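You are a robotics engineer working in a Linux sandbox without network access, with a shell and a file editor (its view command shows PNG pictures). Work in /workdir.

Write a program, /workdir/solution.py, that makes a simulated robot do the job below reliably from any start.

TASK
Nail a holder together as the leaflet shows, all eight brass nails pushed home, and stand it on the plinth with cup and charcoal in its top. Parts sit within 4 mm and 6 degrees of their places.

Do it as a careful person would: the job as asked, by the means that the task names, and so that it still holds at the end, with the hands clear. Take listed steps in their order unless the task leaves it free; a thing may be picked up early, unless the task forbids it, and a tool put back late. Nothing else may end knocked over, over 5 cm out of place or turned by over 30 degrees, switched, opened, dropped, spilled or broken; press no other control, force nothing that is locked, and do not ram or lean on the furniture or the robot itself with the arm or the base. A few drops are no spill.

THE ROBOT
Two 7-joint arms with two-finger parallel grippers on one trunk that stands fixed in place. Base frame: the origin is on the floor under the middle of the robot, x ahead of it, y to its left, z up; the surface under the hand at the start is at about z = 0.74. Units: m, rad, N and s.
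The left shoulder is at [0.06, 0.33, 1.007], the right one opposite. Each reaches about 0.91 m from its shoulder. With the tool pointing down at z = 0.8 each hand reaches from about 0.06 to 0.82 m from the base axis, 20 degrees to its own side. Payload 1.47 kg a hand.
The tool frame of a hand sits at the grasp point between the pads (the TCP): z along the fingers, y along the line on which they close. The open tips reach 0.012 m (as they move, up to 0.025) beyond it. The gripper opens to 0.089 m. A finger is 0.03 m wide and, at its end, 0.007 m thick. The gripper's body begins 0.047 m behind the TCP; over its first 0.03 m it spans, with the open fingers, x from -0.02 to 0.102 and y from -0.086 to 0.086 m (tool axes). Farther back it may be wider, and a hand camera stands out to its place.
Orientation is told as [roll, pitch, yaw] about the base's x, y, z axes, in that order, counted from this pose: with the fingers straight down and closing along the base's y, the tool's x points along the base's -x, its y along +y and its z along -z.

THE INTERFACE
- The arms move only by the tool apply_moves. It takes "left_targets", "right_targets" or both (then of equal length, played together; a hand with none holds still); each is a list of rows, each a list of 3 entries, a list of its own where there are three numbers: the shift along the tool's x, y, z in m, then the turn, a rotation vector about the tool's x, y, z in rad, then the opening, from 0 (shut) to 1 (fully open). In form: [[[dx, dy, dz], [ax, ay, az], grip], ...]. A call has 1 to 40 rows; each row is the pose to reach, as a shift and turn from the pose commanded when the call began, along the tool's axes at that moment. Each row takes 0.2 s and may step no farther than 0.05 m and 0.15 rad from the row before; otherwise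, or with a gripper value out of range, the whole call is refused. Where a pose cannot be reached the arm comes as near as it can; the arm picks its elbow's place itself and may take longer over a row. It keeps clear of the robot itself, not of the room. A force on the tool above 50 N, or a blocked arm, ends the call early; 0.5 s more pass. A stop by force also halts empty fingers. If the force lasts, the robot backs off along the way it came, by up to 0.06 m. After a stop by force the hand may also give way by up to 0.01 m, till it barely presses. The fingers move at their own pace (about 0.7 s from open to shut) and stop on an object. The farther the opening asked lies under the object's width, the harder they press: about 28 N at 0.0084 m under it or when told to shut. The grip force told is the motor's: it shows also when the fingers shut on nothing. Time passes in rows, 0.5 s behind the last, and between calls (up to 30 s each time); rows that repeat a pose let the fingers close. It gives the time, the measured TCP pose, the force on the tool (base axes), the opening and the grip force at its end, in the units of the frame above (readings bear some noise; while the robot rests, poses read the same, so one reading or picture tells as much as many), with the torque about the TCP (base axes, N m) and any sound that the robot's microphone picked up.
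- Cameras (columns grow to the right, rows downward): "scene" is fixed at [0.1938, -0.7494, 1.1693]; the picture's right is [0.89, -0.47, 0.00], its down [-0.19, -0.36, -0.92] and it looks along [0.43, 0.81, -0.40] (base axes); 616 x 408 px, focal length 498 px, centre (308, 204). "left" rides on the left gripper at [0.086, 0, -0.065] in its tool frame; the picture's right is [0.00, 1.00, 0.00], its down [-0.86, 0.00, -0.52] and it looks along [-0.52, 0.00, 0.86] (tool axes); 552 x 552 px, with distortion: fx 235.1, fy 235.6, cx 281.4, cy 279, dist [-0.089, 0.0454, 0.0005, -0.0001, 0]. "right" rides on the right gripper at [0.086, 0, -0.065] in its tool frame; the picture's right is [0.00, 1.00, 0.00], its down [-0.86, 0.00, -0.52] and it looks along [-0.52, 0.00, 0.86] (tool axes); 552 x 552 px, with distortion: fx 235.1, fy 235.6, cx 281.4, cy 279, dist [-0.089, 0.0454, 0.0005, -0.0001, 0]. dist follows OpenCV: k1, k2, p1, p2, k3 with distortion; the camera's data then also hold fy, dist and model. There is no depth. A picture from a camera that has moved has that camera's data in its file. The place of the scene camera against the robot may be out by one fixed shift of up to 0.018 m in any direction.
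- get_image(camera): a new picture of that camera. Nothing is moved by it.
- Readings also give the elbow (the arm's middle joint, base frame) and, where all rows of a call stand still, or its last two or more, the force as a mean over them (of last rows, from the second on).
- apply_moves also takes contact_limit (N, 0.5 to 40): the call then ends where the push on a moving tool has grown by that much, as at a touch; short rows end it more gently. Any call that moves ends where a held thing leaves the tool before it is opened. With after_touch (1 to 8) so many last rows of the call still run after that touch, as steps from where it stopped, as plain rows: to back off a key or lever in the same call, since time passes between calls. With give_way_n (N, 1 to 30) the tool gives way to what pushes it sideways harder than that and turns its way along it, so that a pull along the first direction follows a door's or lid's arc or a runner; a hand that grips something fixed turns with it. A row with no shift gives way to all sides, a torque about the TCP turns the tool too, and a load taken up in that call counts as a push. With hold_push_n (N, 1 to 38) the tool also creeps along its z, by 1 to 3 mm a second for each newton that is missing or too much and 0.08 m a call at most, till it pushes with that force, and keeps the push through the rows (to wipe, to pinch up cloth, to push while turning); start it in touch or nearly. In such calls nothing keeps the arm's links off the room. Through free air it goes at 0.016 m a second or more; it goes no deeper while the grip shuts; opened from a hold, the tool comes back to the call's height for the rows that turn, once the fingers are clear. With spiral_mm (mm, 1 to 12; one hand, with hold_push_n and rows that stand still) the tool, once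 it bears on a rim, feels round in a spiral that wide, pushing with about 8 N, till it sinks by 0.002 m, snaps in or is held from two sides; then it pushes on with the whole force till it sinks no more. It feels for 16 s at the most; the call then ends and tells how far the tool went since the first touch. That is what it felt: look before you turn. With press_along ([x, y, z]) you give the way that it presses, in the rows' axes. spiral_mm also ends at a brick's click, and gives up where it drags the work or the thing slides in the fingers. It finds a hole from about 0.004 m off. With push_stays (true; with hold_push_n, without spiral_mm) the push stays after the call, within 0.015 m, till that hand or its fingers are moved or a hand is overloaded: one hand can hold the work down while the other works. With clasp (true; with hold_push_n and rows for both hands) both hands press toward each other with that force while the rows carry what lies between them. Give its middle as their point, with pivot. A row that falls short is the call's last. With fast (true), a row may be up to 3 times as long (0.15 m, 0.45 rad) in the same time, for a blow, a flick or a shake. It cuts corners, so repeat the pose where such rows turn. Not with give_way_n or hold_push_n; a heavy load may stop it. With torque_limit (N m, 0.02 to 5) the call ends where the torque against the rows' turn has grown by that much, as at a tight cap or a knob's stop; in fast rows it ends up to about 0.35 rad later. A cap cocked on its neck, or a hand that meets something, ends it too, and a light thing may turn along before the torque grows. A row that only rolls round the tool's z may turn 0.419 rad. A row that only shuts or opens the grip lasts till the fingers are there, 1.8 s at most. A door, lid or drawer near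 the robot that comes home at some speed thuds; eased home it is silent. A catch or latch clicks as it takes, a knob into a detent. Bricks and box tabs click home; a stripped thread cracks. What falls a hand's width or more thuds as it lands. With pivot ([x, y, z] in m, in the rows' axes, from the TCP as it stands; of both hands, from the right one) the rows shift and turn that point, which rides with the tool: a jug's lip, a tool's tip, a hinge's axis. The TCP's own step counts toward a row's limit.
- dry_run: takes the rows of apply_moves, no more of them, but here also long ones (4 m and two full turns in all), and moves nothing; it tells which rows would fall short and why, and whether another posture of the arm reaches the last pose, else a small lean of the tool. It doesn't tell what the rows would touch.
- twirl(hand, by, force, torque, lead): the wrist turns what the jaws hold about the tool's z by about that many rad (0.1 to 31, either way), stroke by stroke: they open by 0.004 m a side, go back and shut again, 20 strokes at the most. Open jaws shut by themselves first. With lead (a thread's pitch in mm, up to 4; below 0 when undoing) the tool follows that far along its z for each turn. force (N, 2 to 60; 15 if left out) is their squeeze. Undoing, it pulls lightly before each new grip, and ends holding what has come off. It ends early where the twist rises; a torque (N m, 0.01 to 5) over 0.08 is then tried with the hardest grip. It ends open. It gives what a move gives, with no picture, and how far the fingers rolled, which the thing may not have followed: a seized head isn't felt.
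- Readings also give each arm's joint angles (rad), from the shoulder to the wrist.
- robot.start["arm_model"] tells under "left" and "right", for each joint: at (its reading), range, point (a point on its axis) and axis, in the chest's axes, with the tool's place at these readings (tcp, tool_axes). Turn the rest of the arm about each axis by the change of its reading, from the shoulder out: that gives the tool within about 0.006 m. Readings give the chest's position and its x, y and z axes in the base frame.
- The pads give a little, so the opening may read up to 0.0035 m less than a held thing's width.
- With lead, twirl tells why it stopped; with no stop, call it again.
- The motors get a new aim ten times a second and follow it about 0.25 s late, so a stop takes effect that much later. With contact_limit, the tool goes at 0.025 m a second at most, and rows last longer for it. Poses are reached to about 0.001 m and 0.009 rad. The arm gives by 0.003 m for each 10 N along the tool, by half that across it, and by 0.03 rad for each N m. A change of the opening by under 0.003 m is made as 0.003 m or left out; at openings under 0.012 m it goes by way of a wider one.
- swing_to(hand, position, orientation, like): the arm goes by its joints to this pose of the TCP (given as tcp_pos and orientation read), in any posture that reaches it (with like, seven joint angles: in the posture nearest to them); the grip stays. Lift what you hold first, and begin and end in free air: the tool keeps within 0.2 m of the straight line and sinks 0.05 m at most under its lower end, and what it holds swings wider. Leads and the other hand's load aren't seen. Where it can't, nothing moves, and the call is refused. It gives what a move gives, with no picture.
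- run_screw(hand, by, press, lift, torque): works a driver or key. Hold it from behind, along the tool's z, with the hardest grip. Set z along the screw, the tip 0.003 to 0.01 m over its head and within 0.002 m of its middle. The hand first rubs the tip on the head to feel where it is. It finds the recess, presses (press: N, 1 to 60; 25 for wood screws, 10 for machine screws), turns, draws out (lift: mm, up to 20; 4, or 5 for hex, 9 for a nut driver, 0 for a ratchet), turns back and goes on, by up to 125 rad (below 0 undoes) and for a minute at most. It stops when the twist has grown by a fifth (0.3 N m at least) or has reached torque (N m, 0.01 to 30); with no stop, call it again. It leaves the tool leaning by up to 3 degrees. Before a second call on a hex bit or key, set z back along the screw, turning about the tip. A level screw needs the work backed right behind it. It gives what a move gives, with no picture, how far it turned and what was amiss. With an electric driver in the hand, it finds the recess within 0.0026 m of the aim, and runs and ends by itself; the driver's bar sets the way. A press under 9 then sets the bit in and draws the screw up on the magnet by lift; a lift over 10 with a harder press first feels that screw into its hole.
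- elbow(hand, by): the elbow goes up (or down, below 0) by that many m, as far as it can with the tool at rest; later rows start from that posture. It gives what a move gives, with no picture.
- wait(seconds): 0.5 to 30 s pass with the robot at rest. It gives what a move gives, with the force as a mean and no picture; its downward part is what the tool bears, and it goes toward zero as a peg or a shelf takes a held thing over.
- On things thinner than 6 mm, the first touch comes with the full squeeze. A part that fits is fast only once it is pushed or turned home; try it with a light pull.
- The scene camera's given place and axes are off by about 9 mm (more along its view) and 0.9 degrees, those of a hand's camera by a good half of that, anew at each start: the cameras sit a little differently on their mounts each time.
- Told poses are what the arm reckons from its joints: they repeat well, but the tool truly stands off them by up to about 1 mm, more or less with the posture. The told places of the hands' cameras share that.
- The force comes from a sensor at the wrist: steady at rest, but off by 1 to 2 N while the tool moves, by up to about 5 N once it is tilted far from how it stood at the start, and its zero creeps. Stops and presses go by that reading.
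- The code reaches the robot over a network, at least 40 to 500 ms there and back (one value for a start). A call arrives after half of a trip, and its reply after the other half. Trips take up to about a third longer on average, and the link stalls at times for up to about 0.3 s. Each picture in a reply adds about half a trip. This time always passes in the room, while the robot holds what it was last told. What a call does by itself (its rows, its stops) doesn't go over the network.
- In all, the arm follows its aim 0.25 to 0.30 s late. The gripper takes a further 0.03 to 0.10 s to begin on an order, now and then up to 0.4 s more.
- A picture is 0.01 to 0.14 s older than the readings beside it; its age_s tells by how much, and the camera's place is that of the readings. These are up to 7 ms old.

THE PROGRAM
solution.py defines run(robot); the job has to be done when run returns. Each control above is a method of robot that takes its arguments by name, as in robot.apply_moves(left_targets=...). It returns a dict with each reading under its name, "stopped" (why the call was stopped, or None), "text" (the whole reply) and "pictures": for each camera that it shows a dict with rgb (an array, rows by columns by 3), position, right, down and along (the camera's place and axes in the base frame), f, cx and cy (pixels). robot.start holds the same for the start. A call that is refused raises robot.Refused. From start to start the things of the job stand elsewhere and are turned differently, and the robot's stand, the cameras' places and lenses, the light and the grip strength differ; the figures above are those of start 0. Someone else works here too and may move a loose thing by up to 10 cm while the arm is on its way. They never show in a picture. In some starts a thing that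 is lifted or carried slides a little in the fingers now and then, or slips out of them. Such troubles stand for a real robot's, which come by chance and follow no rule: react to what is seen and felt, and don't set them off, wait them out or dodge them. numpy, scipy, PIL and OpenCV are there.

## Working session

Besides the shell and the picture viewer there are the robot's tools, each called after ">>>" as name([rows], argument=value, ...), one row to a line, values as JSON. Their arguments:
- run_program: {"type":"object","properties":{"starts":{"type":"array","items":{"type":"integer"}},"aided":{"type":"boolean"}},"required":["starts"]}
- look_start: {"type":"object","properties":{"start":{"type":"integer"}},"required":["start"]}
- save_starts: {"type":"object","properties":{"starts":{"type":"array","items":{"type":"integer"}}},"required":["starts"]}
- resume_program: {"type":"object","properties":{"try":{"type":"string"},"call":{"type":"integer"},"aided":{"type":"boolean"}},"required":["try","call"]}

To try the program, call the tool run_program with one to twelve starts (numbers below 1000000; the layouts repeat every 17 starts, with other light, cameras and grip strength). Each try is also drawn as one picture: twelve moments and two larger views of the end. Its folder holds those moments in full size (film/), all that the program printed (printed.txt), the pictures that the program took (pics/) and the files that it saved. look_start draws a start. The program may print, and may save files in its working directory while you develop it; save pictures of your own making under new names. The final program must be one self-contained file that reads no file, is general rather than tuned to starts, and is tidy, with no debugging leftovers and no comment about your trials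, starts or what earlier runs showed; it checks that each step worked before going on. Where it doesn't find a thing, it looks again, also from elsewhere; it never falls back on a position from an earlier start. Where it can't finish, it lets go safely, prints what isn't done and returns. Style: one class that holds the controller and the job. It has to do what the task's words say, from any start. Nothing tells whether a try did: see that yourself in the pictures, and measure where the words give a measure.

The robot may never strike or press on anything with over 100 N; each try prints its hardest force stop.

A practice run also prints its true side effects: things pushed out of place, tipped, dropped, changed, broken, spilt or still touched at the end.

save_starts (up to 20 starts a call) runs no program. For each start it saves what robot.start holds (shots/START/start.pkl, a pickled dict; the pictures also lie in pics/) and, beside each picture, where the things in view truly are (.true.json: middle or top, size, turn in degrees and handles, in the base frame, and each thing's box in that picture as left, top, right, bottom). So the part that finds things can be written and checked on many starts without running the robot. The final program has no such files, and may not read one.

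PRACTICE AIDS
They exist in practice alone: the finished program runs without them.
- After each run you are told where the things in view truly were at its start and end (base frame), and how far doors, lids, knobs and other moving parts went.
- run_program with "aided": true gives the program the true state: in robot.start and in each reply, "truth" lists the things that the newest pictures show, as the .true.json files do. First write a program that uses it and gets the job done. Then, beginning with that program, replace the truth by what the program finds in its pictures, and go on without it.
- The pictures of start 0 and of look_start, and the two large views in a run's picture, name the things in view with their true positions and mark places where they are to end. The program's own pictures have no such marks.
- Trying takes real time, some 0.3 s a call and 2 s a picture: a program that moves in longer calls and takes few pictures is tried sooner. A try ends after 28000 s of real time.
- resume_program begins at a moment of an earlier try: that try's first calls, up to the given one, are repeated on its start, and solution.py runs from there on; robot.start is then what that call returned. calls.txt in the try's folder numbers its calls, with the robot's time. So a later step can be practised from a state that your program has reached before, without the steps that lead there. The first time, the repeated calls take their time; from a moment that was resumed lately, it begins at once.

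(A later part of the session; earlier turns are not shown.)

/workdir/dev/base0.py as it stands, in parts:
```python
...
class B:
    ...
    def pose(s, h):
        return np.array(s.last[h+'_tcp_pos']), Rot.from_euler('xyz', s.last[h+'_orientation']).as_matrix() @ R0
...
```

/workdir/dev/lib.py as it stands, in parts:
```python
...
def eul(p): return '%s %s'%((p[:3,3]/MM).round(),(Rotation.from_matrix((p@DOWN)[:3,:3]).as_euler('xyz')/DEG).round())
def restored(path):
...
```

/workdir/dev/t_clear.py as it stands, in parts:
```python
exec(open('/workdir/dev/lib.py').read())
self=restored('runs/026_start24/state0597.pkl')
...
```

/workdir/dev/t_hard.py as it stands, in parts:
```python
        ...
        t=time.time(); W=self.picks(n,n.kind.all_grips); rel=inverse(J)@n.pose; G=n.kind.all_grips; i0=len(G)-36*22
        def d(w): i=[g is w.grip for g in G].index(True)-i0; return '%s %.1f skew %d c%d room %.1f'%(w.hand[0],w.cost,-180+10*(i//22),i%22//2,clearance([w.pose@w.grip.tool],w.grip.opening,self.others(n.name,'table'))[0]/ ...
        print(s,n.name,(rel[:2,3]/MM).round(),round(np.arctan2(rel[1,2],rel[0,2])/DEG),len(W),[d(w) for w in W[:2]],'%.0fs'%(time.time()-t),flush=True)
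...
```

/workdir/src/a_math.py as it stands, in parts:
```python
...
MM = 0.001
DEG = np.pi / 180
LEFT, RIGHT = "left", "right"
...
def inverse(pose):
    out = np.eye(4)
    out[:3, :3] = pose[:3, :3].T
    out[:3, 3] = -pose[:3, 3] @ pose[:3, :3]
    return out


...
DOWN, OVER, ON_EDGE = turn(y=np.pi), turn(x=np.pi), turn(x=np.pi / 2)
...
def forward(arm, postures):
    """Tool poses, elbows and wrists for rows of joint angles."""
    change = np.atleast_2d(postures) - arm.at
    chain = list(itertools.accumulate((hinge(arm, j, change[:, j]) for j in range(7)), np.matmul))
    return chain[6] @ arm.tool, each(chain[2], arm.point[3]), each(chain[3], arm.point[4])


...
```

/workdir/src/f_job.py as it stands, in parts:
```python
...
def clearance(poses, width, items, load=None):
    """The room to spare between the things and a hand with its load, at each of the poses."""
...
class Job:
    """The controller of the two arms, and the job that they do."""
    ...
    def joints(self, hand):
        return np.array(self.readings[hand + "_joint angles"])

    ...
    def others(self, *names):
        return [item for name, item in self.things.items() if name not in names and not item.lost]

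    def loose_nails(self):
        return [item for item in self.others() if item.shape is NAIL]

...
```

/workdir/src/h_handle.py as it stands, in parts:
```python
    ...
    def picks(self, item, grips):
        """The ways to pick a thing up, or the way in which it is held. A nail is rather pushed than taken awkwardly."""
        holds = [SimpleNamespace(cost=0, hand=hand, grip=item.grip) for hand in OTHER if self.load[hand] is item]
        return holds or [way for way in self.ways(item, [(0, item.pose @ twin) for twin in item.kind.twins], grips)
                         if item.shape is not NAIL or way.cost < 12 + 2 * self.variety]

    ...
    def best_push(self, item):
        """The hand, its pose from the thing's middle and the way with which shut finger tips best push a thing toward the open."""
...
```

View /workdir/tmp/m.png

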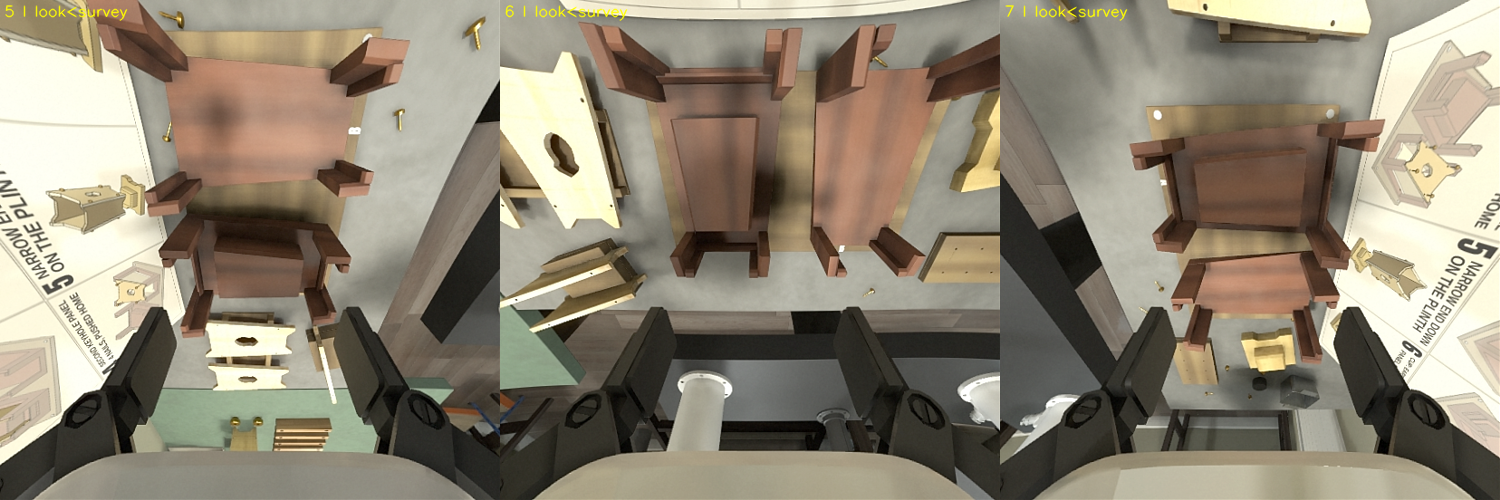

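```bash
cd /workdir && grep -h " nail [0-9.]* [0-9.]* <\|located nail block" runs/027_start19/log.txt | cut -c1-100; cat > tmp/t1.py <<'EOF'
exec(open('dev/lib.py').read())
def lg(self,*a):
    if a[0]=='push?': print('   push',round(a[1],1),eul(a[2]@DOWN),a[3].round(),round(a[4]/MM,1))
Job.log=lg
self=restored('runs/028_start36/state00%s.pkl'%sys.argv[1]); T=self.things; J=T['jig'].pose
print(eul(J),eul(T['leaflet'].pose))
for n in self.loose_nails():
    if self.picks(n,n.kind.grips): continue
    t=time.time(); self.variety=50; W=self.picks(n,n.kind.all_grips); self.variety=0; rel=inverse(J)@n.pose; G=n.kind.all_grips; i0=len(G)-36*22
    def d(w): i=[g is w.grip for g in G].index(True)-i0; return '%s %.1f skew %d c%d room %.1f'%(w.hand[0],w.cost,-180+10*(i//22),i%22//2,clearance([w.pose@w.grip.tool],w.grip.opening,self.others(n.name,'table'))[0]/MM)
    print(n.name,(rel[:2,3]/MM).round(),round(np.arctan2(rel[1,2],rel[0,2])/DEG),len(W),[d(w) for w in W[:2]],'%.0fs'%(time.time()-t),flush=True)
    if not W or W[0].cost>9:
        try: h,tool,way=self.best_push(n); print('   %.0fs'%(time.time()-t),h,eul(tool),way/MM)
        except Trouble as e: print('  ',e,'%.0fs'%(time.time()-t))
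EOF
dev/T tmp/t1.py 25 -- 82
```

```text
#25 38s located nail block 0.6881 <[411.6 -119.7 740.2] [0 -0 0]>
#25 38s nail 0.2132 0.936 <[386.9 77.6 744.5] [-111.3 90 0]>
#25 38s nail 0.2113 0.9468 <[414.3 -255.7 744.5] [-8.4 90 0]>
#25 38s nail 0.2099 0.9243 <[350.5 24.7 744.5] [-134.2 90 0]>
#25 38s nail 0.1931 0.9514 <[522.3 -271.7 744.5] [-99.9 90 0]>
#25 38s nail 0.1856 0.9274 <[475.7 -138.6 744.5] [91.9 90 0]>
#25 38s nail 0.172 0.9619 <[633 103.6 744.5] [116.1 90 0]>
#25 38s nail 0.1677 0.9278 <[600 13.3 744.5] [11.3 90 0]>
#25 38s nail 0.152 0.9076 <[551.8 -158.1 744.5] [-73 90 0]>
#83 182s refit nail 1 0.9462 <[387.5 77.5 744.5] [-68.9 90 43]> by [0.5935 -0.1634 0.0146] [0.0203 -
#95 208s refit nail 1 0.9603 <[592.6 -298.7 840.1] [159.1 43.1 75.3]> by [-0.0884 -0.4693 -0.5147] [
#103 222s refit nail 1 0.7664 <[481.6 219.2 865.6] [176.7 0.9 89.9]> by [0.3938 -0.2153 -0.0107] [-0
#107 229s refit nail 1 0.7523 <[481.3 212.4 862.7] [176.7 0.7 89.9]> by [-0.037 -0.0433 0.0055] [-0.
[534. 170. 740.] [-180.    0. -180.] [657. 158. 743.] [-180.   -0. -180.]
nail 5 [  67. -157.] -12 0 [] 5s
   push 20.3 [-15. -17.  24.] [ 19.  29. -71.] [42.  3.  0.] -12.8
   push 26.2 [ 23. -29.  24.] [ -16.   19. -131.] [ 0. 12.  0.] -19.4
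   push 18.9 [ 27. -26.  20.] [  -0.   -0. -110.] [-9.  9.  0.] -0.3
   push 11.4 [ 26. -10.  23.] [ -3. -36.  89.] [-48.   1.   0.] 5.9
   push 7.5 [26. -6. 24.] [ -8. -36.  88.] [-58. -10.   0.] 6.7
   push 18.8 [33.  3. 23.] [  -5.   36. -129.] [-22. -22.   0.] 19.4
   push 21.9 [-6. -4. 24.] [ -25.   32. -139.] [ 19. -31.   0.] -6.2
   push 18.9 [-26. -10.  24.] [  -8.   20. -164.] [27. -4.  0.] -10.9
   52s right [ 26. -10.  23.] [ -3. -36.  89.] [-48.42329332   0.55527316   0.        ]
nail 7 [100. -67.] -118 0 [] 3s
   push 32.1 [-19. -16.  21.] [  2.  -2. 111.] [19. 18.  0.] 0.9
   push 28.3 [ -5. -24.  22.] [-0. 11.  6.] [11. 40.  0.] -2.2
   push 25.7 [ -0. -33.  21.] [ 4. -2. 84.] [-0. 30.  0.] 1.8
   push 25.4 [ 11. -10.  23.] [ -8. -13.  81.] [-8.  7.  0.] -0.9
   push 30.7 [16. 11. 24.] [-12. -19.  86.] [-9. -6.  0.] 1.6
   push 12.6 [ 9. 22. 22.] [-5.  5. -0.] [ -0. -45.   0.] 9.2
   push 21.2 [-8. 14. 23.] [ -8. -10.  67.] [ 13. -33.   0.] -0.8
   push 25.9 [-5. 14. 24.] [-19. -22.  75.] [ 21. -20.   0.] 9.4
   44s left [ 9. 22. 22.] [-5.  5. -0.] [ -0.13918698 -44.84496158   0.        ]
[534. 170. 740.] [-180.    0. -180.] [657. 158. 743.] [-180.   -0. -180.]
nail 5 [  67. -157.] -12 0 [] 4s
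   push 17.8 [-38. -12.  23.] [  1. -28.  33.] [53.  3.  0.] -8.6
   push 26.2 [-29. -18.  24.] [  18.   19. -136.] [8. 9. 0.] 5.0
   push 20.6 [ 26. -26.  23.] [  -2.   18. -136.] [-9. 12.  0.] -4.0
   push 10.4 [ 30. -14.  24.] [  -6.   26. -127.] [-59.  -0.   0.] 11.9
   push 7.9 [30. -8. 23.] [  -6.   40. -113.] [-56. -11.   0.] 8.3
   push 20.5 [29. -0. 24.] [  -9.   30. -125.] [-16. -19.   0.] 19.8
   push 21.3 [-6. -9. 24.] [ -11.   33. -100.] [ 29. -30.   0.] -10.1
   push 19.3 [-26.  -8.  24.] [-13. -27.  39.] [36. -7.  0.] -13.9
   71s left [ 30. -14.  24.] [  -6.   26. -127.] [-59.32691234  -0.45611503   0.        ]
nail 7 [100. -67.] -118 0 [] 3s
   push 31.7 [-22. -23.  21.] [ 4.  4. 90.] [25. 25.  0.] 0.1
   push 27.1 [ -4. -32.  20.] [ 0. -1. 96.] [ 8. 35.  0.] -3.7
   push 18.1 [  9. -33.  22.] [-7.  7.  1.] [-1. 44.  0.] -9.3
   push 24.6 [ 10. -12.  23.] [-10.  -9.  84.] [-7.  7.  0.] 0.1
   push 35.7 [14. 22. 21.] [  4.  -2. -34.] [-13. -12.   0.] -7.3
   push 23.9 [ 1. 27. 22.] [ -1.   8. -93.] [  0. -47.   0.] 0.5
   push 22.7 [ 0. 15. 20.] [ -0.   1. -97.] [  9. -39.   0.] 3.6
   push 26.0 [-9. 14. 23.] [-10. -16.  90.] [ 18. -17.   0.] 6.2
   50s left [  9. -33.  22.] [-7.  7.  1.] [-0.62532412 43.74030197  0.        ]
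```

```bash
cd /workdir && cat src/e_nail.py; grep -n "def tip_reach" -A5 src/b_shape.py; cat dev/t_nails.py
```

```text
# Nails in pictures.

def yellowness(tone):
    return (tone[..., 1] - tone[..., 2]) / (tone[..., 1] + 0.3)


def surface(grid, solids):
    """The points of a grid, let down onto the table or onto the solids."""
    points = at_height(grid, TABLE_TOP)
    for planes in solids:
        roofs = planes[planes[:, 2] > 0.01]
        tops = np.dstack([grid, ((-grid @ roofs[:, :2].T - roofs[:, 3]) / roofs[:, 2]).min(-1)])
        higher = (gap_to(tops, [planes]) < 0.1 * MM) & (tops[..., 2] > points[..., 2])
        points[higher] = tops[higher]
    return points


def brass_spots(views, solids, low, high):
    """Places where the pictures agree on something small and yellow, the plainest first."""
    points = surface(ground_grid(low, high, 1.5 * MM), [planes for planes in solids if planes[:, 2].max() > 0.99]) + (0, 0, HEAD_RADIUS)
    maps, spots = [], []
    for view in views:
        yellow = cv2.morphologyEx(cv2.GaussianBlur(yellowness(view.tone), (0, 0), 0.8), cv2.MORPH_TOPHAT, np.ones((17, 17)))
        maps.append(cv2.dilate(yellow, np.ones((3, 3))))
        plan = cv2.GaussianBlur(sample(yellow * view.free, project(view, points)), (0, 0), 1.5)
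        peaks = points[(plan > 0.05) & (plan == cv2.dilate(plan, np.ones((13, 13)))) & (norm(points - view.camera[:3, 3]) < 0.45)]
        spots.append(peaks[in_sight(view, peaks, solids)])
    spots = np.vstack(spots)
    if not len(spots):
        return []
    weights = np.array([in_sight(view, spots, solids) / (1 + (norm(spots - view.camera[:3, 3]) / 0.35) ** 6) for view in views])
    values = np.array([sample(yellow, project(view, spots)) for view, yellow in zip(views, maps)])
    plain = ((weights * np.sqrt(values)).sum(0) / (weights.sum(0) + 0.1)) ** 2
    found = []
    for i in np.argsort(-plain):
        if plain[i] > 0.03 and all(norm(spots[i] - spot) > 12 * MM for _, spot in found):
            found.append((plain[i], spots[i]))
    return found


def brass_at(view, point):
    """Whether a view is much yellower at a point than round it."""
    yellow = yellowness(view.tone)
    return np.median(sample(yellow, project(view, point + AROUND / 8))) > np.median(sample(yellow, project(view, point + AROUND))) + 0.05


def patch_of(view, points, radius, solids=()):
    """The rays and colours of the pixels that look at the space round some points, past the hands and clear of the solids."""
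    eye, centre = view.camera[:3, 3], points.mean(0)
    distance = norm(centre - eye)
    if unit(centre - eye) @ view.camera[:3, 2] < 0.55:
        return None
    half = int(2 * (radius + norm(points - centre).max()) / distance * view.focal[0]) + 2
    pixels = (ground_grid((-half, -half), (half, half), 1) + project(view, centre).round()).reshape(-1, 2).astype(int)
    pixels = pixels[((pixels >= 0) & (pixels < view.free.shape[::-1])).all(1)]
    if len(pixels) < 100:
        return None
    rays = rays_of(view, pixels)
    depths = rays @ (points - eye).T
    misses = dot(points - eye, points - eye) - depths ** 2
    ends = eye + rays * np.take_along_axis(depths, misses.argmin(1)[:, None], 1)
    keep = misses.min(1) < radius ** 2
    keep[keep] = ~(hidden(eye, ends[keep], view.partner + solids_at(hand_shape(view.width), view.tool))
                   | hidden(eye, (ends + radius * rays)[keep], solids))
    if keep.sum() < 100:
        return None
    colours = view.tone[pixels[keep, 1], pixels[keep, 0]]
    return SimpleNamespace(eye=eye, rays=rays[keep], blur=0.4 * distance / view.focal[0], yellow=yellowness(colours),
                           colours=orth(colours - colours.mean(0), 1e-4))


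def nail_cover(patch, pose, blur):
    """How much of each pixel a nail covers, scaled to mean 0 and length 1."""
    balls = carry(pose, NAIL_BALLS[:, :3]) - patch.eye
    outside = (np.sqrt(np.maximum(dot(balls, balls) - (patch.rays @ balls.T) ** 2, 0)) - NAIL_BALLS[:, 3]).min(1)
    cover = -np.tanh(outside / (2 * np.hypot(patch.blur, blur)))
    return unit(cover - cover.mean())


def likeness(patches, pose, blur=0.0):
    """How well a nail at the pose goes with pixels that are yellow and of a colour of their own, up to 1."""
    def match(patch):
        cover = nail_cover(patch, pose, blur)
        return np.sqrt(max(cover @ unit(patch.yellow - patch.yellow.mean()), 0) * norm(cover @ patch.colours))

    return np.average([match(patch) for patch in patches], weights=[len(patch.rays) for patch in patches])


def fit_nail(patches, guesses, spread, frame=None):
    """Lays a nail on the patches, from the best of the guesses. Gives its pose and its likeness."""
    patches = [patch for patch in patches if patch]
    if not patches:
        return guesses[0], 0.0
    pose, change = max(guesses, key=lambda guess: likeness(patches, guess, 0.6 * MM)), np.zeros(6)

    def misfit(c):
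        covers = [nail_cover(p, nudged(pose, c, frame), blur) for p in patches]
        return np.concatenate([(cover - p.colours @ (cover @ p.colours)) * len(cover) ** 0.5 for p, cover in zip(patches, covers)])

    for blur in np.array([1, 1, 0.6, 0.6, 0.3, 0.3, 0, 0, 0, 0]) * MM:
        change = solve(misfit, 0.1, np.maximum(spread, 1e-7), 10, change)
    pose = nudged(pose, change, frame)
    return pose, likeness(patches, pose)


def patches_at(views, spot, solids):
    """The sharpest patches round a spot, without the things that stand up beside it."""
    ground = (0, 0, -1, spot[2] - HEAD_RADIUS + 3 * MM)
    screens = [np.vstack([planes, ground]) for planes in grown(solids, 2 * MM) if gap_to(spot[None] - (0, 0, 6 * MM), [planes])[0] > 0]
    patches = [patch_of(view, spot[None], 26 * MM, screens) for view in views if in_sight(view, spot[None], solids)[0]]
    return sorted(filter(None, patches), key=lambda patch: patch.blur)[:4]


def resting_nail(views, spot, solids, rests):
    """The pose and the likeness of a nail that rests at a spot in about one of the given ways."""
    return fit_nail(patches_at(views, spot, solids), [shift(*spot) @ rest for rest in rests], [0.01, 0.01, 0, 0, 0, 0.5])


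def small_and_yellow(view):
    """A view in which only what is small and yellow stands out."""
    yellow = cv2.morphologyEx(yellowness(view.tone), cv2.MORPH_TOPHAT, cv2.getStructuringElement(cv2.MORPH_ELLIPSE, (19, 19)))
    return SimpleNamespace(**{**vars(view), "tone": 0.7 - yellow[..., None] * (0, 0, 1)})


def fallen_nail(views, spot, solids, chance):
    """The same for a nail that may also stand on its head or lean on something. What is pale counts for less."""
    def any_way(position, count):
        return [placed(turn_between([0, 0, 1], direction), position) for direction in unit(chance.normal(size=(count, 3)))]

    views, free = [small_and_yellow(view) for view in views], [0.01] * 3 + [0.7] * 3
    patches = patches_at(views, spot + (0, 0, 6 * MM), solids)
    fits = [resting_nail(views, spot, solids, rests) for rests in (LYING_NAILS, UPRIGHT_NAILS)]
    starts = [[pose] for pose, _ in fits] + [[any_way(position, 1)[0] for position in chance.normal(spot, 5 * MM, (400, 3))]]
    first, _ = max((fit_nail(patches, guesses, free) for guesses in starts), key=lambda fit: fit[1])
    for guesses in ([first], any_way(first[:3, 3], 400)):
        pose, like = fit_nail(patches, guesses, free)
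        shank = carry(pose, np.linspace(0.4 * NAIL_POINT, NAIL_POINT, 5))
        fits.append((pose, (like - 0.07) * (abs(min(gap_to(shank, solids).min(), shank[:, 2].min() - TABLE_TOP)) < 5 * MM)))
    pose, like = max(fits, key=lambda fit: fit[1])
    yellow = max([patch.yellow[np.argsort(nail_cover(patch, pose, 0))[-60:]].mean() for patch in patches], default=0)
    return pose, like * min(yellow / 0.2, 1)


def hole_in(view, mouth):
    """Where a view shows a hole on the surface of a mouth's pose, and how dark it is."""
    grid = at_height(ground_grid((-8 * MM, -8 * MM), (8 * MM, 8 * MM), 0.1 * MM), 0)
    light = sample(view.tone, project(view, carry(mouth, grid)))[..., :2].mean(-1)
    dark = cv2.morphologyEx(light, cv2.MORPH_BLACKHAT, cv2.getStructuringElement(cv2.MORPH_ELLIPSE, (47, 47)))
    dark = np.where(norm(grid) < 4 * MM, cv2.GaussianBlur(dark, (0, 0), 7), 0)
    return carry(mouth, grid.reshape(-1, 3)[dark.argmax()]), dark.max() / light.max()
95:def tip_reach(width):
96-    """How far the finger tips stand beyond the TCP at an opening."""
97-    return np.sqrt(0.055 ** 2 - (width / 2 - 0.0085) ** 2) - 0.0298
98-
99-
100-def hand_shape(width, margin=0.0):
exec(open('dev/lib.py').read())
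for s in map(int,sys.argv[1:]):
    V,J,T=survey(s); self=offline_job(s); old=[n.pose for n in self.loose_nails()]
    for n in self.loose_nails(): del self.things[n.name]
    L=[]; Job.log=lambda self,*a:L.append('%.2f*%.2f'%(a[1],a[2]))
    t=time.time(); self.locate_nails(V,*(J[:2,3]+TABLE))
    o=[]
    for n in self.loose_nails():
        p=min(old,key=lambda p:norm(p[:3,3]-n.pose[:3,3])); o.append('%.0f/%.0f'%(norm(p[:3,3]-n.pose[:3,3])/MM,np.arccos(np.clip(p[:3,2]@n.pose[:3,2],-1,1))/DEG))
    print(s,len(V),len(old),len(o),' '.join(o),'|',' '.join(L),'%.0fs'%(time.time()-t),flush=True)
```

```bash
cd /workdir && grep -h "would meet" runs/0[12]*_start*/log.txt | sed 's/.*out of reach//' | sed 's/[0-9.]\+/N/g' | cut -c1-120 | sort | uniq -c; grep -l "would meet" runs/0[12]*_start*/log.txt; cat > tmp/t2.py <<'EOF'
exec(open('dev/lib.py').read())
for f in ('runs/028_start39/state0816.pkl','runs/028_start38/state0635.pkl'):
    self=restored(f)
    for h in (LEFT,RIGHT):
        p,e,w=forward(self.arm[h],self.joints(h)); print(h,eul(p[0]),e.round(3),w.round(3),self.joints(h).round(2),self.arm[h].point[:2].round(3))
EOF
python3 tmp/t2.py; sed -n '/^def arm_from/,$p' src/a_math.py
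```

```text
     51 , approached as far as the arm can: row N (row N: the arm would meet the other arm; short by N m and N rad)
      1 , approached as far as the arm can: row N (row N: the arm would meet the other arm; short by N m and N rad) stops so far
runs/028_start38/log.txt
runs/028_start39/log.txt
left [ 286. -326.  767.] [-27.  18.  74.] [[0.084 0.083 1.171]] [[ 0.205 -0.161  0.949]] [ 1.54  0.82 -0.33  1.71 -0.25  0.16 -0.16] [[0.06  0.33  1.007]
 [0.06  0.33  1.007]]
right [ 250. -720. 1100.] [  -0.   -0. -135.] [[ 0.067 -0.337  1.304]] [[ 0.218 -0.652  1.347]] [-1.19 -0.14  0.07  1.82  0.01  1.47 -1.91] [[ 0.06  -0.33   1.007]
 [ 0.06  -0.33   1.007]]
left [ 273. -224.  808.] [   1.   41. -176.] [[0.089 0.121 1.217]] [[ 0.137 -0.165  1.02 ]] [ 1.44  0.61 -0.03  1.78 -0.94  0.92  2.13] [[0.06  0.33  1.007]
 [0.06  0.33  1.007]]
right [ 320. -299.  848.] [ -1.   0. -85.] [[ 0.027 -0.606  1.114]] [[ 0.28  -0.362  1.095]] [ 1.28 -1.27 -1.17  2.8  -1.08  1.42 -0.69] [[ 0.06  -0.33   1.007]
 [ 0.06  -0.33   1.007]]
def arm_from(model, chest):
    tool = np.eye(4)
    tool[:3, :3] = Rotation.from_matrix(np.transpose(model["tool_axes"])).as_matrix()
    tool[:3, 3] = model["tcp"]
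    return SimpleNamespace(at=np.array(model["at"]), range=np.array(model["range"]), tool=chest @ tool,
                           point=carry(chest, model["point"]), axis=unit(np.array(model["axis"]) @ chest[:3, :3].T))


def hinge(arm, joint, angles):
    """The motions of one joint turned by each of the angles."""
    out = np.tile(np.eye(4), (len(angles), 1, 1))
    skew = np.cross(np.eye(3), arm.axis[joint])
    out[:, :3, :3] += np.sin(angles)[:, None, None] * skew + (1 - np.cos(angles))[:, None, None] * (skew @ skew)
    out[:, :3, 3] = arm.point[joint] - out[:, :3, :3] @ arm.point[joint]
    return out


def each(motions, point):
    return motions[:, :3, :3] @ point + motions[:, :3, 3]


def forward(arm, postures):
    """Tool poses, elbows and wrists for rows of joint angles."""
    change = np.atleast_2d(postures) - arm.at
    chain = list(itertools.accumulate((hinge(arm, j, change[:, j]) for j in range(7)), np.matmul))
    return chain[6] @ arm.tool, each(chain[2], arm.point[3]), each(chain[3], arm.point[4])


def longest(arm):
    return norm(arm.point[3] - arm.point[0]) + norm(arm.point[4] - arm.point[3])


def overreach(arm, pose):
    """By how much the arm is too short for a pose."""
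    wrist, shoulder = carry(inverse(arm.tool), arm.point[4]), carry(inverse(pose), arm.point[0])
    return np.hypot(norm(shoulder[:2]) - norm(wrist[:2]), shoulder[2] - wrist[2]) - longest(arm)


def angle_about(axis, a, b):
    return np.arctan2(dot(np.cross(a, b), axis), dot(a, b) - dot(a, axis) * dot(b, axis))


def two_hinges(first, second, a, b, branch):
    """Angles about two axes at right angles that take a to b, and whether there are any."""
    along_first, along_second = dot(b, first), dot(a, second)
    rest = dot(b, b) - along_first ** 2 - along_second ** 2
    between = (along_first[:, None] * first + along_second[:, None] * second
               + (branch * np.sqrt(np.maximum(rest, 0)))[:, None] * np.cross(first, second))
    return angle_about(first, between, b), angle_about(second, a, between), rest >= 0


def postures_for(arm, pose, count=180):
    """Rows of joint angles that reach the pose, spread over the arm's self-motion."""
    shoulder, elbow, wrist = arm.point[0], arm.point[3], arm.point[4]
    last = np.linspace(*arm.range[6], count) - arm.at[6]
    six = pose @ inverse(arm.tool) @ hinge(arm, 6, -last)
    upper, fore = shoulder - elbow, wrist - elbow
    cosine = (dot(upper, upper) + dot(fore, fore) - norm(each(six, wrist) - shoulder) ** 2) / (2 * norm(upper) * norm(fore))
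    pick = np.repeat(np.flatnonzero(abs(cosine) < 1), 4)
    if not len(pick):
        return np.zeros((0, 7))
    six, q = six[pick], np.zeros((len(pick), 7))
    bend = angle_about(arm.axis[3], upper, fore)
    q[:, 6], q[:, 3] = last[pick], np.sign(bend) * np.arccos(cosine[pick]) - bend
    q[:, 5], q[:, 4], good = two_hinges(-arm.axis[5], -arm.axis[4], each(hinge(arm, 3, -q[:, 3]), shoulder) - wrist,
                                        each(np.linalg.inv(six), shoulder) - wrist, np.resize([1, 1, -1, -1], len(q)))
    ball = (six @ hinge(arm, 5, -q[:, 5]) @ hinge(arm, 4, -q[:, 4]) @ hinge(arm, 3, -q[:, 3]))[:, :3, :3]
    q[:, 0], q[:, 1], _ = two_hinges(arm.axis[0], arm.axis[1], np.tile(arm.axis[2], (len(q), 1)),
                                     ball @ arm.axis[2], np.resize([1, -1], len(q)))
    rest = (hinge(arm, 1, -q[:, 1]) @ hinge(arm, 0, -q[:, 0]))[:, :3, :3] @ ball
    q[:, 2] = angle_about(arm.axis[2], arm.axis[1], rest @ arm.axis[1])
    middle = arm.range.mean(1)
    q = wrap(q + arm.at - middle) + middle
    return q[good & (q > arm.range[:, 0]).all(1) & (q < arm.range[:, 1]).all(1)]
```

```bash
cd /workdir && dev/L 028_start40 400 440 200 | grep -v "pic" | cut -c1-190 | sed 's/stopped in row [0-9]* (.* hand)://' ; grep -n "passed its limit" runs/028_start35/log.txt runs/028_start40/log.txt | cut -c1-250
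```

```text
#400 782s move l <[381.4 -37.9 866] [0.4 3.4 179.7]> e [-0.1 0.9 0.1] F [1.4 0 1.2] w 8.7 27.8
#400 782s peck again
#401 783s move l <[380.2 -38.1 870.1] [0.5 3.4 179.7]> e [0.6 0.2 -0.4] F [1.2 -0.5 -0.1] w 8.7 27.9
#402 785s move l <[380.4 -37.8 866] [0.4 3.4 179.7]> e [0.2 0.5 6.5] F [0.9 -0.3 0.4] w 8.7 28  CONTACT
#402 785s    press 6.4387 [-0.5634 -0.4806 -0.0341] 0.5168 [0.2692 -0.2005]
#403 786s move l <[380.6 -39.1 866] [0.3 3.5 179.7]> e [1.1 -0.3 3.1] F [0.9 1.4 5.4] w 8.7 28.1
#403 786s    press 6.428 [-0.7628 0.8194 -0.0448] 5.5063 [-0.0285 -1.9052]
#404 788s move l <[380.9 -39.5 865.7] [0.7 3.7 179.7]> e [2 -1.6 5.8] F [1 0.1 8.3] w 8.7 27.7
#404 788s    press 6.111 [-1.0438 1.2197 -0.0612] 8.3964 [-0.3008 -0.608]
#405 789s move l <[380.3 -38.2 865.5] [0.5 3.4 179.7]> e [0.4 0.1 -0.1] F [1.8 -0.8 0.6] w 8.7 28
#405 789s peck again
#406 790s move l <[379.7 -39.7 870.8] [0.4 3.3 179.6]> e [-0.8 -0.1 0.2] F [0.2 -0.3 -0.3] w 8.7 27.8
#407 792s move l <[380.9 -39 865.3] [0.4 3.3 179.7]> e [-0.3 0.6 5.7] F [0.3 -0.2 0.2] w 8.7 27.8  CONTACT
#407 792s    press 5.7047 [-0.0679 -0.6214 -0.0046] 0.493 [-0.1294 -0.1005]
#408 794s move l <[381.7 -40.2 865.3] [0.5 3.4 179.7]> e [0.8 0 3] F [-0.2 1.2 4.7] w 8.7 27.9
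#408 794s    press 5.6581 [-0.8651 0.5786 -0.0511] 5.0135 [0.1009 -1.5048]
#409 795s move l <[381.9 -40.2 865.2] [0.6 3.7 179.8]> e [1.6 -0.5 5.9] F [0.6 1.4 8.8] w 8.7 28.1
#409 795s    press 5.5464 [-1.0584 0.5787 -0.0627] 9.0583 [-0.9403 -1.7086]
#410 796s move l <[381.1 -40.1 865.2] [0.2 3.5 179.8]> e [0.3 -0.5 0.1] F [2.5 -0.5 -0.3] w 8.7 28
#410 796s peck again
#411 797s move l <[380.7 -37.6 870.7] [0.3 3.4 179.7]> e [-0.7 0.4 0.1] F [0.1 -0.3 -0.1] w 8.7 27.7
#412 800s move l <[381 -38 865.3] [0.2 3.4 179.7]> e [-1 -0 5.7] F [0.2 -0.1 0.1] w 8.7 27.6  CONTACT
#412 800s    press 5.7016 [0.6852 0.0338 0.041] 0.1935 [-0.1115 -0.2002]
#413 801s move l <[382.5 -38.3 865.1] [0.3 3.4 179.7]> e [-0 -0.4 2.7] F [-1.1 0.2 4.6] w 8.7 27.8
#413 801s    press 5.4128 [-0.7976 0.3341 -0.0473] 4.7627 [0.9159 -0.5045]
#414 802s move l <[383.3 -38.5 864.7] [0.4 3.6 179.8]> e [1.4 -0.9 5.4] F [-0.2 0.5 6.9] w 8.7 27.9
#414 802s    press 4.966 [-1.5709 0.5345 -0.0934] 7.0047 [-0.1178 -0.8067]
#415 803s move l <[382.6 -38 864.9] [0.3 3.5 179.8]> e [0.9 -0 0.3] F [2.4 -1.2 -0.2] w 8.7 28.4
#416 804s move l <[382.6 -38.1 864.9] [0.2 3.4 179.7]> e [0.6 -0.1 5.3] F [1.1 -0.3 0.6] w 8.7 27.8  CONTACT
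#416 804s    press 5.207 [-0.8853 0.1343 -0.0528] 0.8753 [1.2478 -0.9008]
#417 806s move l <[382.4 -38 864.9] [0.3 3.6 179.8]> e [1.4 -0.2 3.3] F [1.7 0.4 4.8] w 8.7 28.1
#417 806s    press 5.2188 [-0.686 0.0343 -0.041] 5.0313 [0.3999 -1.6048]
#418 807s move l <[382.4 -38.7 864.6] [0.4 3.7 179.8]> e [1.9 -0.9 6.1] F [1.5 0.9 9.1] w 8.7 27.8
#418 807s    press 4.92 [-0.6682 0.7346 -0.0392] 9.3351 [0.3432 -2.1089]
#419 808s move l <[382.5 -39 864.4] [0.6 3.9 179.8]> e [2.5 -1.9 8.9] F [0.9 1 12.4] w 8.7 27.7
#419 808s    press 4.7147 [-0.7559 1.0348 -0.0442] 12.6649 [0.7445 -2.2121]
#420 810s move l <[382.5 -39 862.4] [0.7 4 179.8]> e [3.1 -3 9.9] F [1.2 0.8 13.9] w 8.7 28
#420 810s    press 2.7183 [-0.6368 1.0367 -0.0371] 14.1446 [0.3563 -2.0135]
#421 811s move l <[381.9 -38.5 860.1] [0.9 4.1 179.8]> e [2.9 -3.5 10.7] F [1.9 0.1 14.3] w 8.7 28
#421 811s    press 0.4577 [0.098 0.5388 0.0064] 14.5028 [-0.3651 -1.3138]
#422 812s move l <[382 -38 859.6] [0.2 3.4 179.7]> e [0 -0 -0.5] F [1.1 -0.4 0] w 8.4 28.1
#422 812s pushed to [-0.0469 -0.0418 15.0482] [1.1 -0.4 0]
#423 813s move l <[381.4 -37.9 860.2] [0.2 3.4 179.7]> e [-0.6 0.1 0.1] F [0.1 -0.1 -0.4] w 16.5 0
#424 814s move l <[380.4 -38.3 882.4] [0.2 3.4 179.7]> e [-0.3 -0.3 -0.2] F [-0.1 -0.5 -0.6] w 16.5 0.1
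#425 816s move l <[380.3 -38.1 882] [0.2 3.4 179.7]> e [-0.9 -0.1 -0.1] F [0 -0.4 -0.3] w 16.5 0
#426 816s move l <[380.3 -38.1 881.9] [0.2 3.4 179.7]> e [-0.9 -0.1 -0.2] F [0 -0.5 -0.3] w 0 20.4
#427 821s move l <[381.8 -38.6 871.5] [0.2 3.4 179.7]> e [-0.7 -0.6 12.4] F [0.1 -0.3 0.1] w 0 20.3  CONTACT
#427 821s    press 12.3805 [-0.0113 0.6093 -0.0001] 0.3931 [-0.1235 -0.2004]
#428 822s move l <[381.9 -38.7 871] [0.4 3.5 179.7]> e [-0.1 -1.3 2.5] F [-1.2 -0.7 4.3] w 0 19.7
#428 822s    press 11.8755 [-0.0811 0.7098 -0.0042] 4.6636 [0.9218 0.1956]
#429 823s move l <[381.6 -38.9 870.8] [0.6 3.6 179.6]> e [-0.5 -2.2 5.3] F [-0.9 -1.7 7.2] w 0 19.6
#429 823s    press 11.694 [0.2297 0.91 0.0146] 7.5415 [0.4501 1.1928]
#430 824s move l <[381.6 -39.2 870.6] [0.7 3.6 179.6]> e [-0.9 -3.4 8.1] F [-4 -0.3 12.7] w 0 22
#430 824s    press 11.4946 [0.2416 1.2102 0.0156] 13.2153 [3.2117 -0.2126]
#431 826s move l <[381.6 -39.3 870.5] [0.9 3.7 179.5]> e [-1.3 -4.8 11] F [-5.7 -0.1 17.5] w 0 21.4
#431 826s    press 11.3949 [0.2475 1.3103 0.016] 18.1079 [4.6199 -0.4173]
#432 827s move l <[381.6 -39.3 870.4] [1 3.7 179.5]> e [-1.7 -6.1 13.8] F [-7.6 0 22.2] w 0 22.1
#432 827s    press 11.2951 [0.2535 1.3104 0.0164] 22.9128 [6.2332 -0.5218]
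#433 828s move l <[381.6 -39.3 870.4] [1.3 3.8 179.4]> e [-2.1 -7.4 16.8] F [-9.6 0.3 26.9] w 0 22.6
#433 828s    press 11.2951 [0.2535 1.3104 0.0164] 27.7234 [7.9463 -0.8264]
#434 830s move l <[381.6 -39.4 870.3] [1.1 3.9 179.3]> e [-2.6 -8.8 19.7] F [-11.3 0 31.4] w 0 21.9
#434 830s    press 11.1953 [0.2594 1.4105 0.0168] 32.3171 [9.3723 -0.5308]
#435 831s move l <[381.9 -39.3 870.1] [1.3 3.9 179.2]> e [-2.7 -10.1 22.5] F [-14.6 0 36.1] w 0 21.6
#435 831s    press 10.9777 [-0.0276 1.3107 -0.0004] 37.2056 [12.3807 -0.5354]
#436 832s move l <[381.9 -39.4 870.1] [1.5 4 179.1]> e [-2.9 -11.5 25.5] F [-16.7 0.2 40.9] w 0 21.4
#436 832s    press 10.9778 [-0.0276 1.4107 -0.0003] 42.1221 [14.1874 -0.7401]
#437 834s move l <[381.9 -38.8 870.9] [0 3.5 179.8]> e [0 -0.8 0.8] F [0.4 -1 2.3] w 0 20.3
#437 834s pressed to 11.7758 [0.4 -1 2.3] False
#438 835s move l <[380.5 -38.7 888.8] [-0.1 3.5 179.7]> e [-0.2 -0.7 -0.3] F [0.3 0 0] w 0 20.2
#439 837s move l <[380.5 -38.6 888.5] [-0.2 3.4 179.7]> e [-0.2 -0.6 -0.6] F [0.4 0 -0.1] w 88.8 0.1
#439 837s TROUBLE a nail is loose 
#439 837s === STATE 439 trouble
#440 840s swing l <[420 300.4 959.5] [-0.1 -0.1 -44.9]> e [0 0.4 -0.5] F [0.5 -0.1 -0.1] w 88.8 0.1 q [0.1 -0.4 0 2.4 0 1.1 2.4]
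#440 840s fetch fallen nail 9 left 0.0 g1 left 0.0 g1
runs/028_start35/log.txt:200:#130 262s   . move l <[531.3 211.1 863.1] [0 3.6 179.8]> e [2.3 -0.6 14] F [-2.4 -0.1 3.9] w 0 14.5 stops so far: 1, the hardest at 50 N stopped in row 2 (left hand): the force on the tool passed its limit at 50 N (the re
runs/028_start40/log.txt:764:#492 944s   . move l <[381.1 -40.5 858.2] [0.6 3.6 179.8]> e [-0.8 -2.7 7.9] F [0.9 0.3 0.3] w 0 22.6 stops so far: 1, the hardest at 50 N stopped in row 3 (left hand): the force on the tool passed its limit at 50 N (the 
```

```bash
cd /workdir && dev/G 028_start40 300 401 200 | grep -v "STATE" ; dev/G 028_start40 440 540 200 | grep -v "STATE\|   press"; dev/L 028_start35 118 133 200 | cut -c1-170 | sed 's/stopped in row [0-9]* (.* hand)://'; grep -c "peck again" runs/028_start*/log.txt
```

```text
#302 582s    press 4.35 [-0.09 -0.04 -0.00] 0.70 [0.05 -0.19]
#303 584s    press 4.22 [-0.68 0.45 -0.04] 6.00 [1.65 -0.67]
#304 585s    press 3.02 [-0.51 0.34 -0.03] 8.37 [0.91 -0.97]
#305 586s    press 2.73 [-0.40 0.14 -0.02] 12.08 [1.10 -0.35]
#306 588s    press 2.73 [-0.50 0.04 -0.02] 18.13 [3.45 -1.53]
#307 589s    press 2.61 [-0.79 0.04 -0.04] 23.30 [4.45 -3.01]
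#308 590s pressed to 2.68 [0.8 -0.1 1.2] True
#309 592s === STEP 
#309 592s === STEP turn it over into bay B
#309 592s fetch trough left 0.1 g1 right 0.0 g15
#313 599s refit trough 0.74 <[433.3 145.2 801.9] [0.6 -0 -0.3]> by[-0.45 -0.40 -0.84] [-0.01 0.00 -0.05] 8
#318 609s refit trough 0.63 <[434.6 144.7 892.2] [0.5 0.2 -0.2]> by[0.86 -0.17 -0.36] [-0.00 -0.19 0.01] 14
#326 633s refit trough 0.56 <[402.7 11.6 982.7] [92 -30.4 -179.8]> by[-0.63 -0.23 -3.14] [2.23 -0.07 -0.53] 24
#337 657s refit trough 0.61 <[433 -3.3 896.7] [-179.9 1 0.6]> by[-0.00 -0.68 0.62] [0.01 -0.99 -0.41] 15
#337 657s base 0.66 <[-0.5 0.5 0.1] [0 0 0.1]>
#344 673s base 0.61 <[-0.4 0.6 0.4] [0.1 -0 0.1]>
#344 673s sits trough 0.72 <[0.9 0.7 1.3] [0.5 -0.5 0.5]>
#344 673s === STEP lay keyhole panel 2 on
#344 673s fetch keyhole panel 2 left 0.6 g1 left 0.3 g1
#346 678s refit keyhole panel 2 0.90 <[439.4 305.4 764] [0 -0 0.4]> by[-0.13 -0.36 -0.04] [0.00 0.01 -0.06] 4
#355 697s refit keyhole panel 2 0.90 <[433.1 -5 859.2] [-0.1 -3.5 -0]> by[-0.67 0.59 0.15] [-0.09 -0.01 0.05] 3
#355 697s base 0.71 <[-0.4 -0.7 0.3] [0.1 0 -0.1]>
#361 707s base 0.77 <[0.1 -0.3 0.4] [0.1 0 -0.1]>
#361 707s sits keyhole panel 2 0.89 <[0.6 -0 -0.5] [0 0.1 -0.1]>
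#361 707s === STEP push nail 1 home in keyhole panel 2
#361 707s fetch nail 4 right 0.0 g14 left 0.0 g0
#363 717s refit nail 4 0.92 <[625 -272.9 744.7] [156.4 89.9 -69]> by[-1.38 0.95 0.18] [-0.08 -0.03 -0.66] True
#368 728s refused 3 <[546.5 -257.5 839.1] [20.8 43.1 -50.5]> [-0.71 0.54 0.62 1.95 0.53 1.07 -2.57]
#376 743s refit nail 4 0.97 <[532.9 -230.3 841.2] [159.3 43.1 100.8]> by[-0.99 -0.64 -1.14] [0 0 0] True
#384 755s refit keyhole panel 2 0.90 <[433.7 -4.8 833.7] [0.3 -3.5 -0.1]> by[-0.26 0.16 -0.14] [0.20 -0.08 0.09] 3
#384 755s refit nail 4 0.82 <[381.7 -31.2 864] [176.7 -1.5 89.8]> by[-0.58 -0.07 -0.00] [1.59 -0 -0] True
#388 763s refit keyhole panel 2 0.88 <[433.5 -5.3 833.9] [-0.1 -3.5 -0.1]> by[-0.15 -0.48 0.21] [-0.40 -0.03 -0.01] 3
#388 763s hole [-0.29 0.20 -0.01] 0.30
#388 763s refit nail 4 0.79 <[382.9 -38.6 862.1] [176.6 1.2 89.6]> by[0.96 -0.02 -0.00] [-1.31 -0 -0] True
#388 763s in hand <[0.5 -0.1 20.1] [0 0.3 -90]> nominal <[0 0 20.6] [0 0 -90]>
#390 768s peck [-0.16 0.03 0.16]
#392 771s    press 7.21 [-0.17 0.44 -0.01] 0.08 [-0.20 -0.10]
#393 772s    press 7.01 [-0.16 0.74 -0.00] 5.09 [-0.20 -0.00]
#394 774s    press 6.55 [-1.03 0.34 -0.06] 7.48 [-0.54 -0.20]
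#395 775s peck again
#397 778s    press 6.87 [0.04 0.13 0.00] 0.28 [-0.21 -0.00]
#398 779s    press 6.43 [-0.63 0.43 -0.03] 4.78 [-0.38 -0.20]
#399 781s    press 6.31 [-0.92 0.73 -0.05] 9.08 [-0.44 -0.30]
#400 782s peck again
#440 840s fetch fallen nail 9 left 0.0 g1 left 0.0 g1
#442 857s refit fallen nail 9 0.72 <[384.2 -41.4 844.7] [-177 -1.7 -56.2]> by[0.78 -3.43 0.10] [0.00 -0.00 3.96] True
#449 869s refit keyhole panel 2 0.90 <[432.7 -4.4 833.6] [0.2 -3.6 -0]> by[-0.80 0.94 -0.24] [0.36 -0.01 0.07] 3
#449 869s refit fallen nail 9 0.75 <[381.2 -32.2 864.8] [-175.9 23.5 -88.4]> by[0.02 0.19 -0.04] [23.55 -0 -0] True
#453 877s refit keyhole panel 2 0.87 <[432.6 -4.1 833.2] [0.4 -3.6 -0.1]> by[-0.04 0.27 -0.37] [0.14 -0.02 -0.10] 3
#453 877s hole [0.79 -3.90 0.05] 0.10
#453 877s refit fallen nail 9 0.78 <[382 -38.4 861.7] [-176.2 -0.2 -89.9]> by[0.12 -0.10 -0.00] [-0.01 -0 -0] True
#453 877s in hand <[0.1 0.2 20.3] [-0 -23.5 90]> nominal <[0 0 20.6] [0 0 90]>
#455 882s peck [-0.48 -0.04 0.24]
#466 898s pushed to [0.31 -0.32 12.01] [1 -3.8 -0.5]
#481 922s pressed to 4.09 [1.1 -0.4 2.1] False
#484 925s TROUBLE a nail doesn't go home 
#493 944s pressed to 0.22 [-0.4 1.8 3.3] False
#496 947s TROUBLE a nail is loose 
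#497 950s fetch fallen nail 10 left 0.0 g0 left 0.2 g0
#499 970s refit fallen nail 10 0.40 <[382.4 -52.3 843.9] [-177 -1.9 -60.2]> by[-0.19 -10.72 0.22] [-0.04 -0.03 -0.07] True
#499 970s TROUBLE the fallen nail 10 isn't where it was 
#527 1026s fallen nail 0.17 [338.61 -105.09 744.5] 0.91 <[338.5 -103.8 744.5] [82.4 90 0]>
#527 1026s fetch fallen nail 11 left 5.6 g459 right 1.0 g20 left 0.2 g0
#532 1052s refit fallen nail 11 0.94 <[338.4 -103 744] [90 0 6.4]> by[-0.14 0.82 -0.48] [-0.03 0.04 -1.14] True
#118 243s move l <[532 211 862.5] [-0.4 3.8 179.8]> e [1.2 0.1 5.7] F [-3.2 0.8 9.6] w 8.6 21
#118 243s    press 1.6738 [-1.0793 -0.2212 -0.0666] 8.8792 [2.6554 -0.6104]
#119 244s move l <[531.6 210.5 859.5] [-0.4 4 179.9]> e [1.7 -0.2 5.8] F [-0.8 0.7 7.9] w 8.6 20.9 heard: snap
#119 244s    press -1.2954 [-0.4972 0.2823 -0.0302] 7.0353 [0.3685 -0.5082]
#120 246s move l <[531.3 210.6 859.4] [-0.5 3.6 179.8]> e [0.2 -0.2 -0.1] F [0.5 -0.2 0.7] w 8.6 21.1
#120 246s pushed to [-0.1232 0.2289 16.3756] [0.5 -0.2 0.7]
#121 247s move l <[531.3 210.6 859.5] [-0.4 3.6 179.8]> e [0.2 -0.2 0] F [0.4 -0.1 0.1] w 15.8 0
#122 248s move l <[529.2 211.4 883.7] [-0.4 3.6 179.9]> e [-0.4 0.6 -0] F [-0.1 -0.3 -0.1] w 15.8 0
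#123 249s move l <[529.5 211.2 882.3] [-0.4 3.6 179.8]> e [0 -0.2 0.5] F [-0.2 -0.3 -0.1] w 15.8 0
#124 250s move l <[529.4 211.4 882.4] [0 3.8 179.9]> e [-0.1 0 0.6] F [-0.3 -0.2 -0.1] w 0 17.1
#125 256s move l <[530.3 211.5 864.2] [0 3.7 179.9]> e [-0.6 0.1 5.4] F [-0.4 -0.1 0.3] w 0 15.1  CONTACT
#125 256s    press 5.3813 [0.2554 -0.1225 0.0155] 0.4053 [0.0751 -0.1005]
#126 257s move l <[531.2 211.2 864] [0.1 3.9 179.9]> e [0.2 -0.1 2.8] F [-2.2 0.3 5] w 0 14.9
#126 257s    press 5.1269 [-0.629 0.1778 -0.0384] 5.2064 [1.5806 -0.5061]
#127 259s move l <[531.4 211.4 862.9] [0.1 3.9 179.8]> e [0.9 -0 4.7] F [-3.4 0 7.7] w 0 15.2
#127 259s    press 4.0164 [-0.7609 -0.0209 -0.0468] 7.9752 [2.6108 -0.2093]
#128 260s move l <[531.3 211.3 862.7] [0 3.7 179.9]> e [1.3 -0.1 7.5] F [-3.7 0.6 12.1] w 0 15.4
#128 260s    press 3.8231 [-0.6491 0.0793 -0.0398] 12.3846 [2.6403 -0.8145]
#129 261s move l <[531.3 211.2 862.6] [0 3.7 179.9]> e [1.8 -0.3 10.5] F [-6.8 1.4 17.8] w 0 15
#129 261s    press 3.7234 [-0.6429 0.1795 -0.0393] 18.2631 [5.3797 -1.6213]
#130 262s move l <[531.3 211.1 863.1] [0 3.6 179.8]> e [2.3 -0.6 14] F [-2.4 -0.1 3.9] w 0 14.5 stops so far: 1, the hardest at 50 N  the for
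#130 262s    press 4.2225 [-0.6736 0.2789 -0.0411] 4.1212 [1.8472 -0.1048]
#131 264s move l <[532.5 211.1 863] [0.1 3.9 179.9]> e [1.7 -0.3 2.9] F [-0.8 0.2 7.3] w 0 14.9 stops so far: 1, the hardest at 50 N
#131 264s    press 4.0491 [-1.8629 0.2791 -0.1142] 7.4163 [0.0451 -0.4087]
#132 265s move l <[532.3 211.2 862.9] [0.2 4.2 179.9]> e [3.2 -0.5 5.9] F [-1.1 0 11] w 0 15.5 stops so far: 1, the hardest at 50 N
#132 265s    press 3.9615 [-1.6575 0.1792 -0.1017] 11.1279 [0.1174 -0.213]
#133 266s move l <[532.1 211 862.9] [0.2 4.5 179.9]> e [4.4 -0.8 9] F [0.2 0.8 14.6] w 0 15.3 stops so far: 1, the hardest at 50 N
#133 266s    press 3.974 [-1.4583 0.3792 -0.0892] 14.6405 [-1.398 -1.0171]
runs/028_start31/log.txt:0
runs/028_start32/log.txt:9
runs/028_start33/log.txt:1
runs/028_start34/log.txt:2
runs/028_start35/log.txt:0
runs/028_start36/log.txt:0
runs/028_start37/log.txt:0
runs/028_start38/log.txt:4
runs/028_start39/log.txt:0
runs/028_start40/log.txt:8
runs/028_start41/log.txt:0
runs/028_start42/log.txt:0
```

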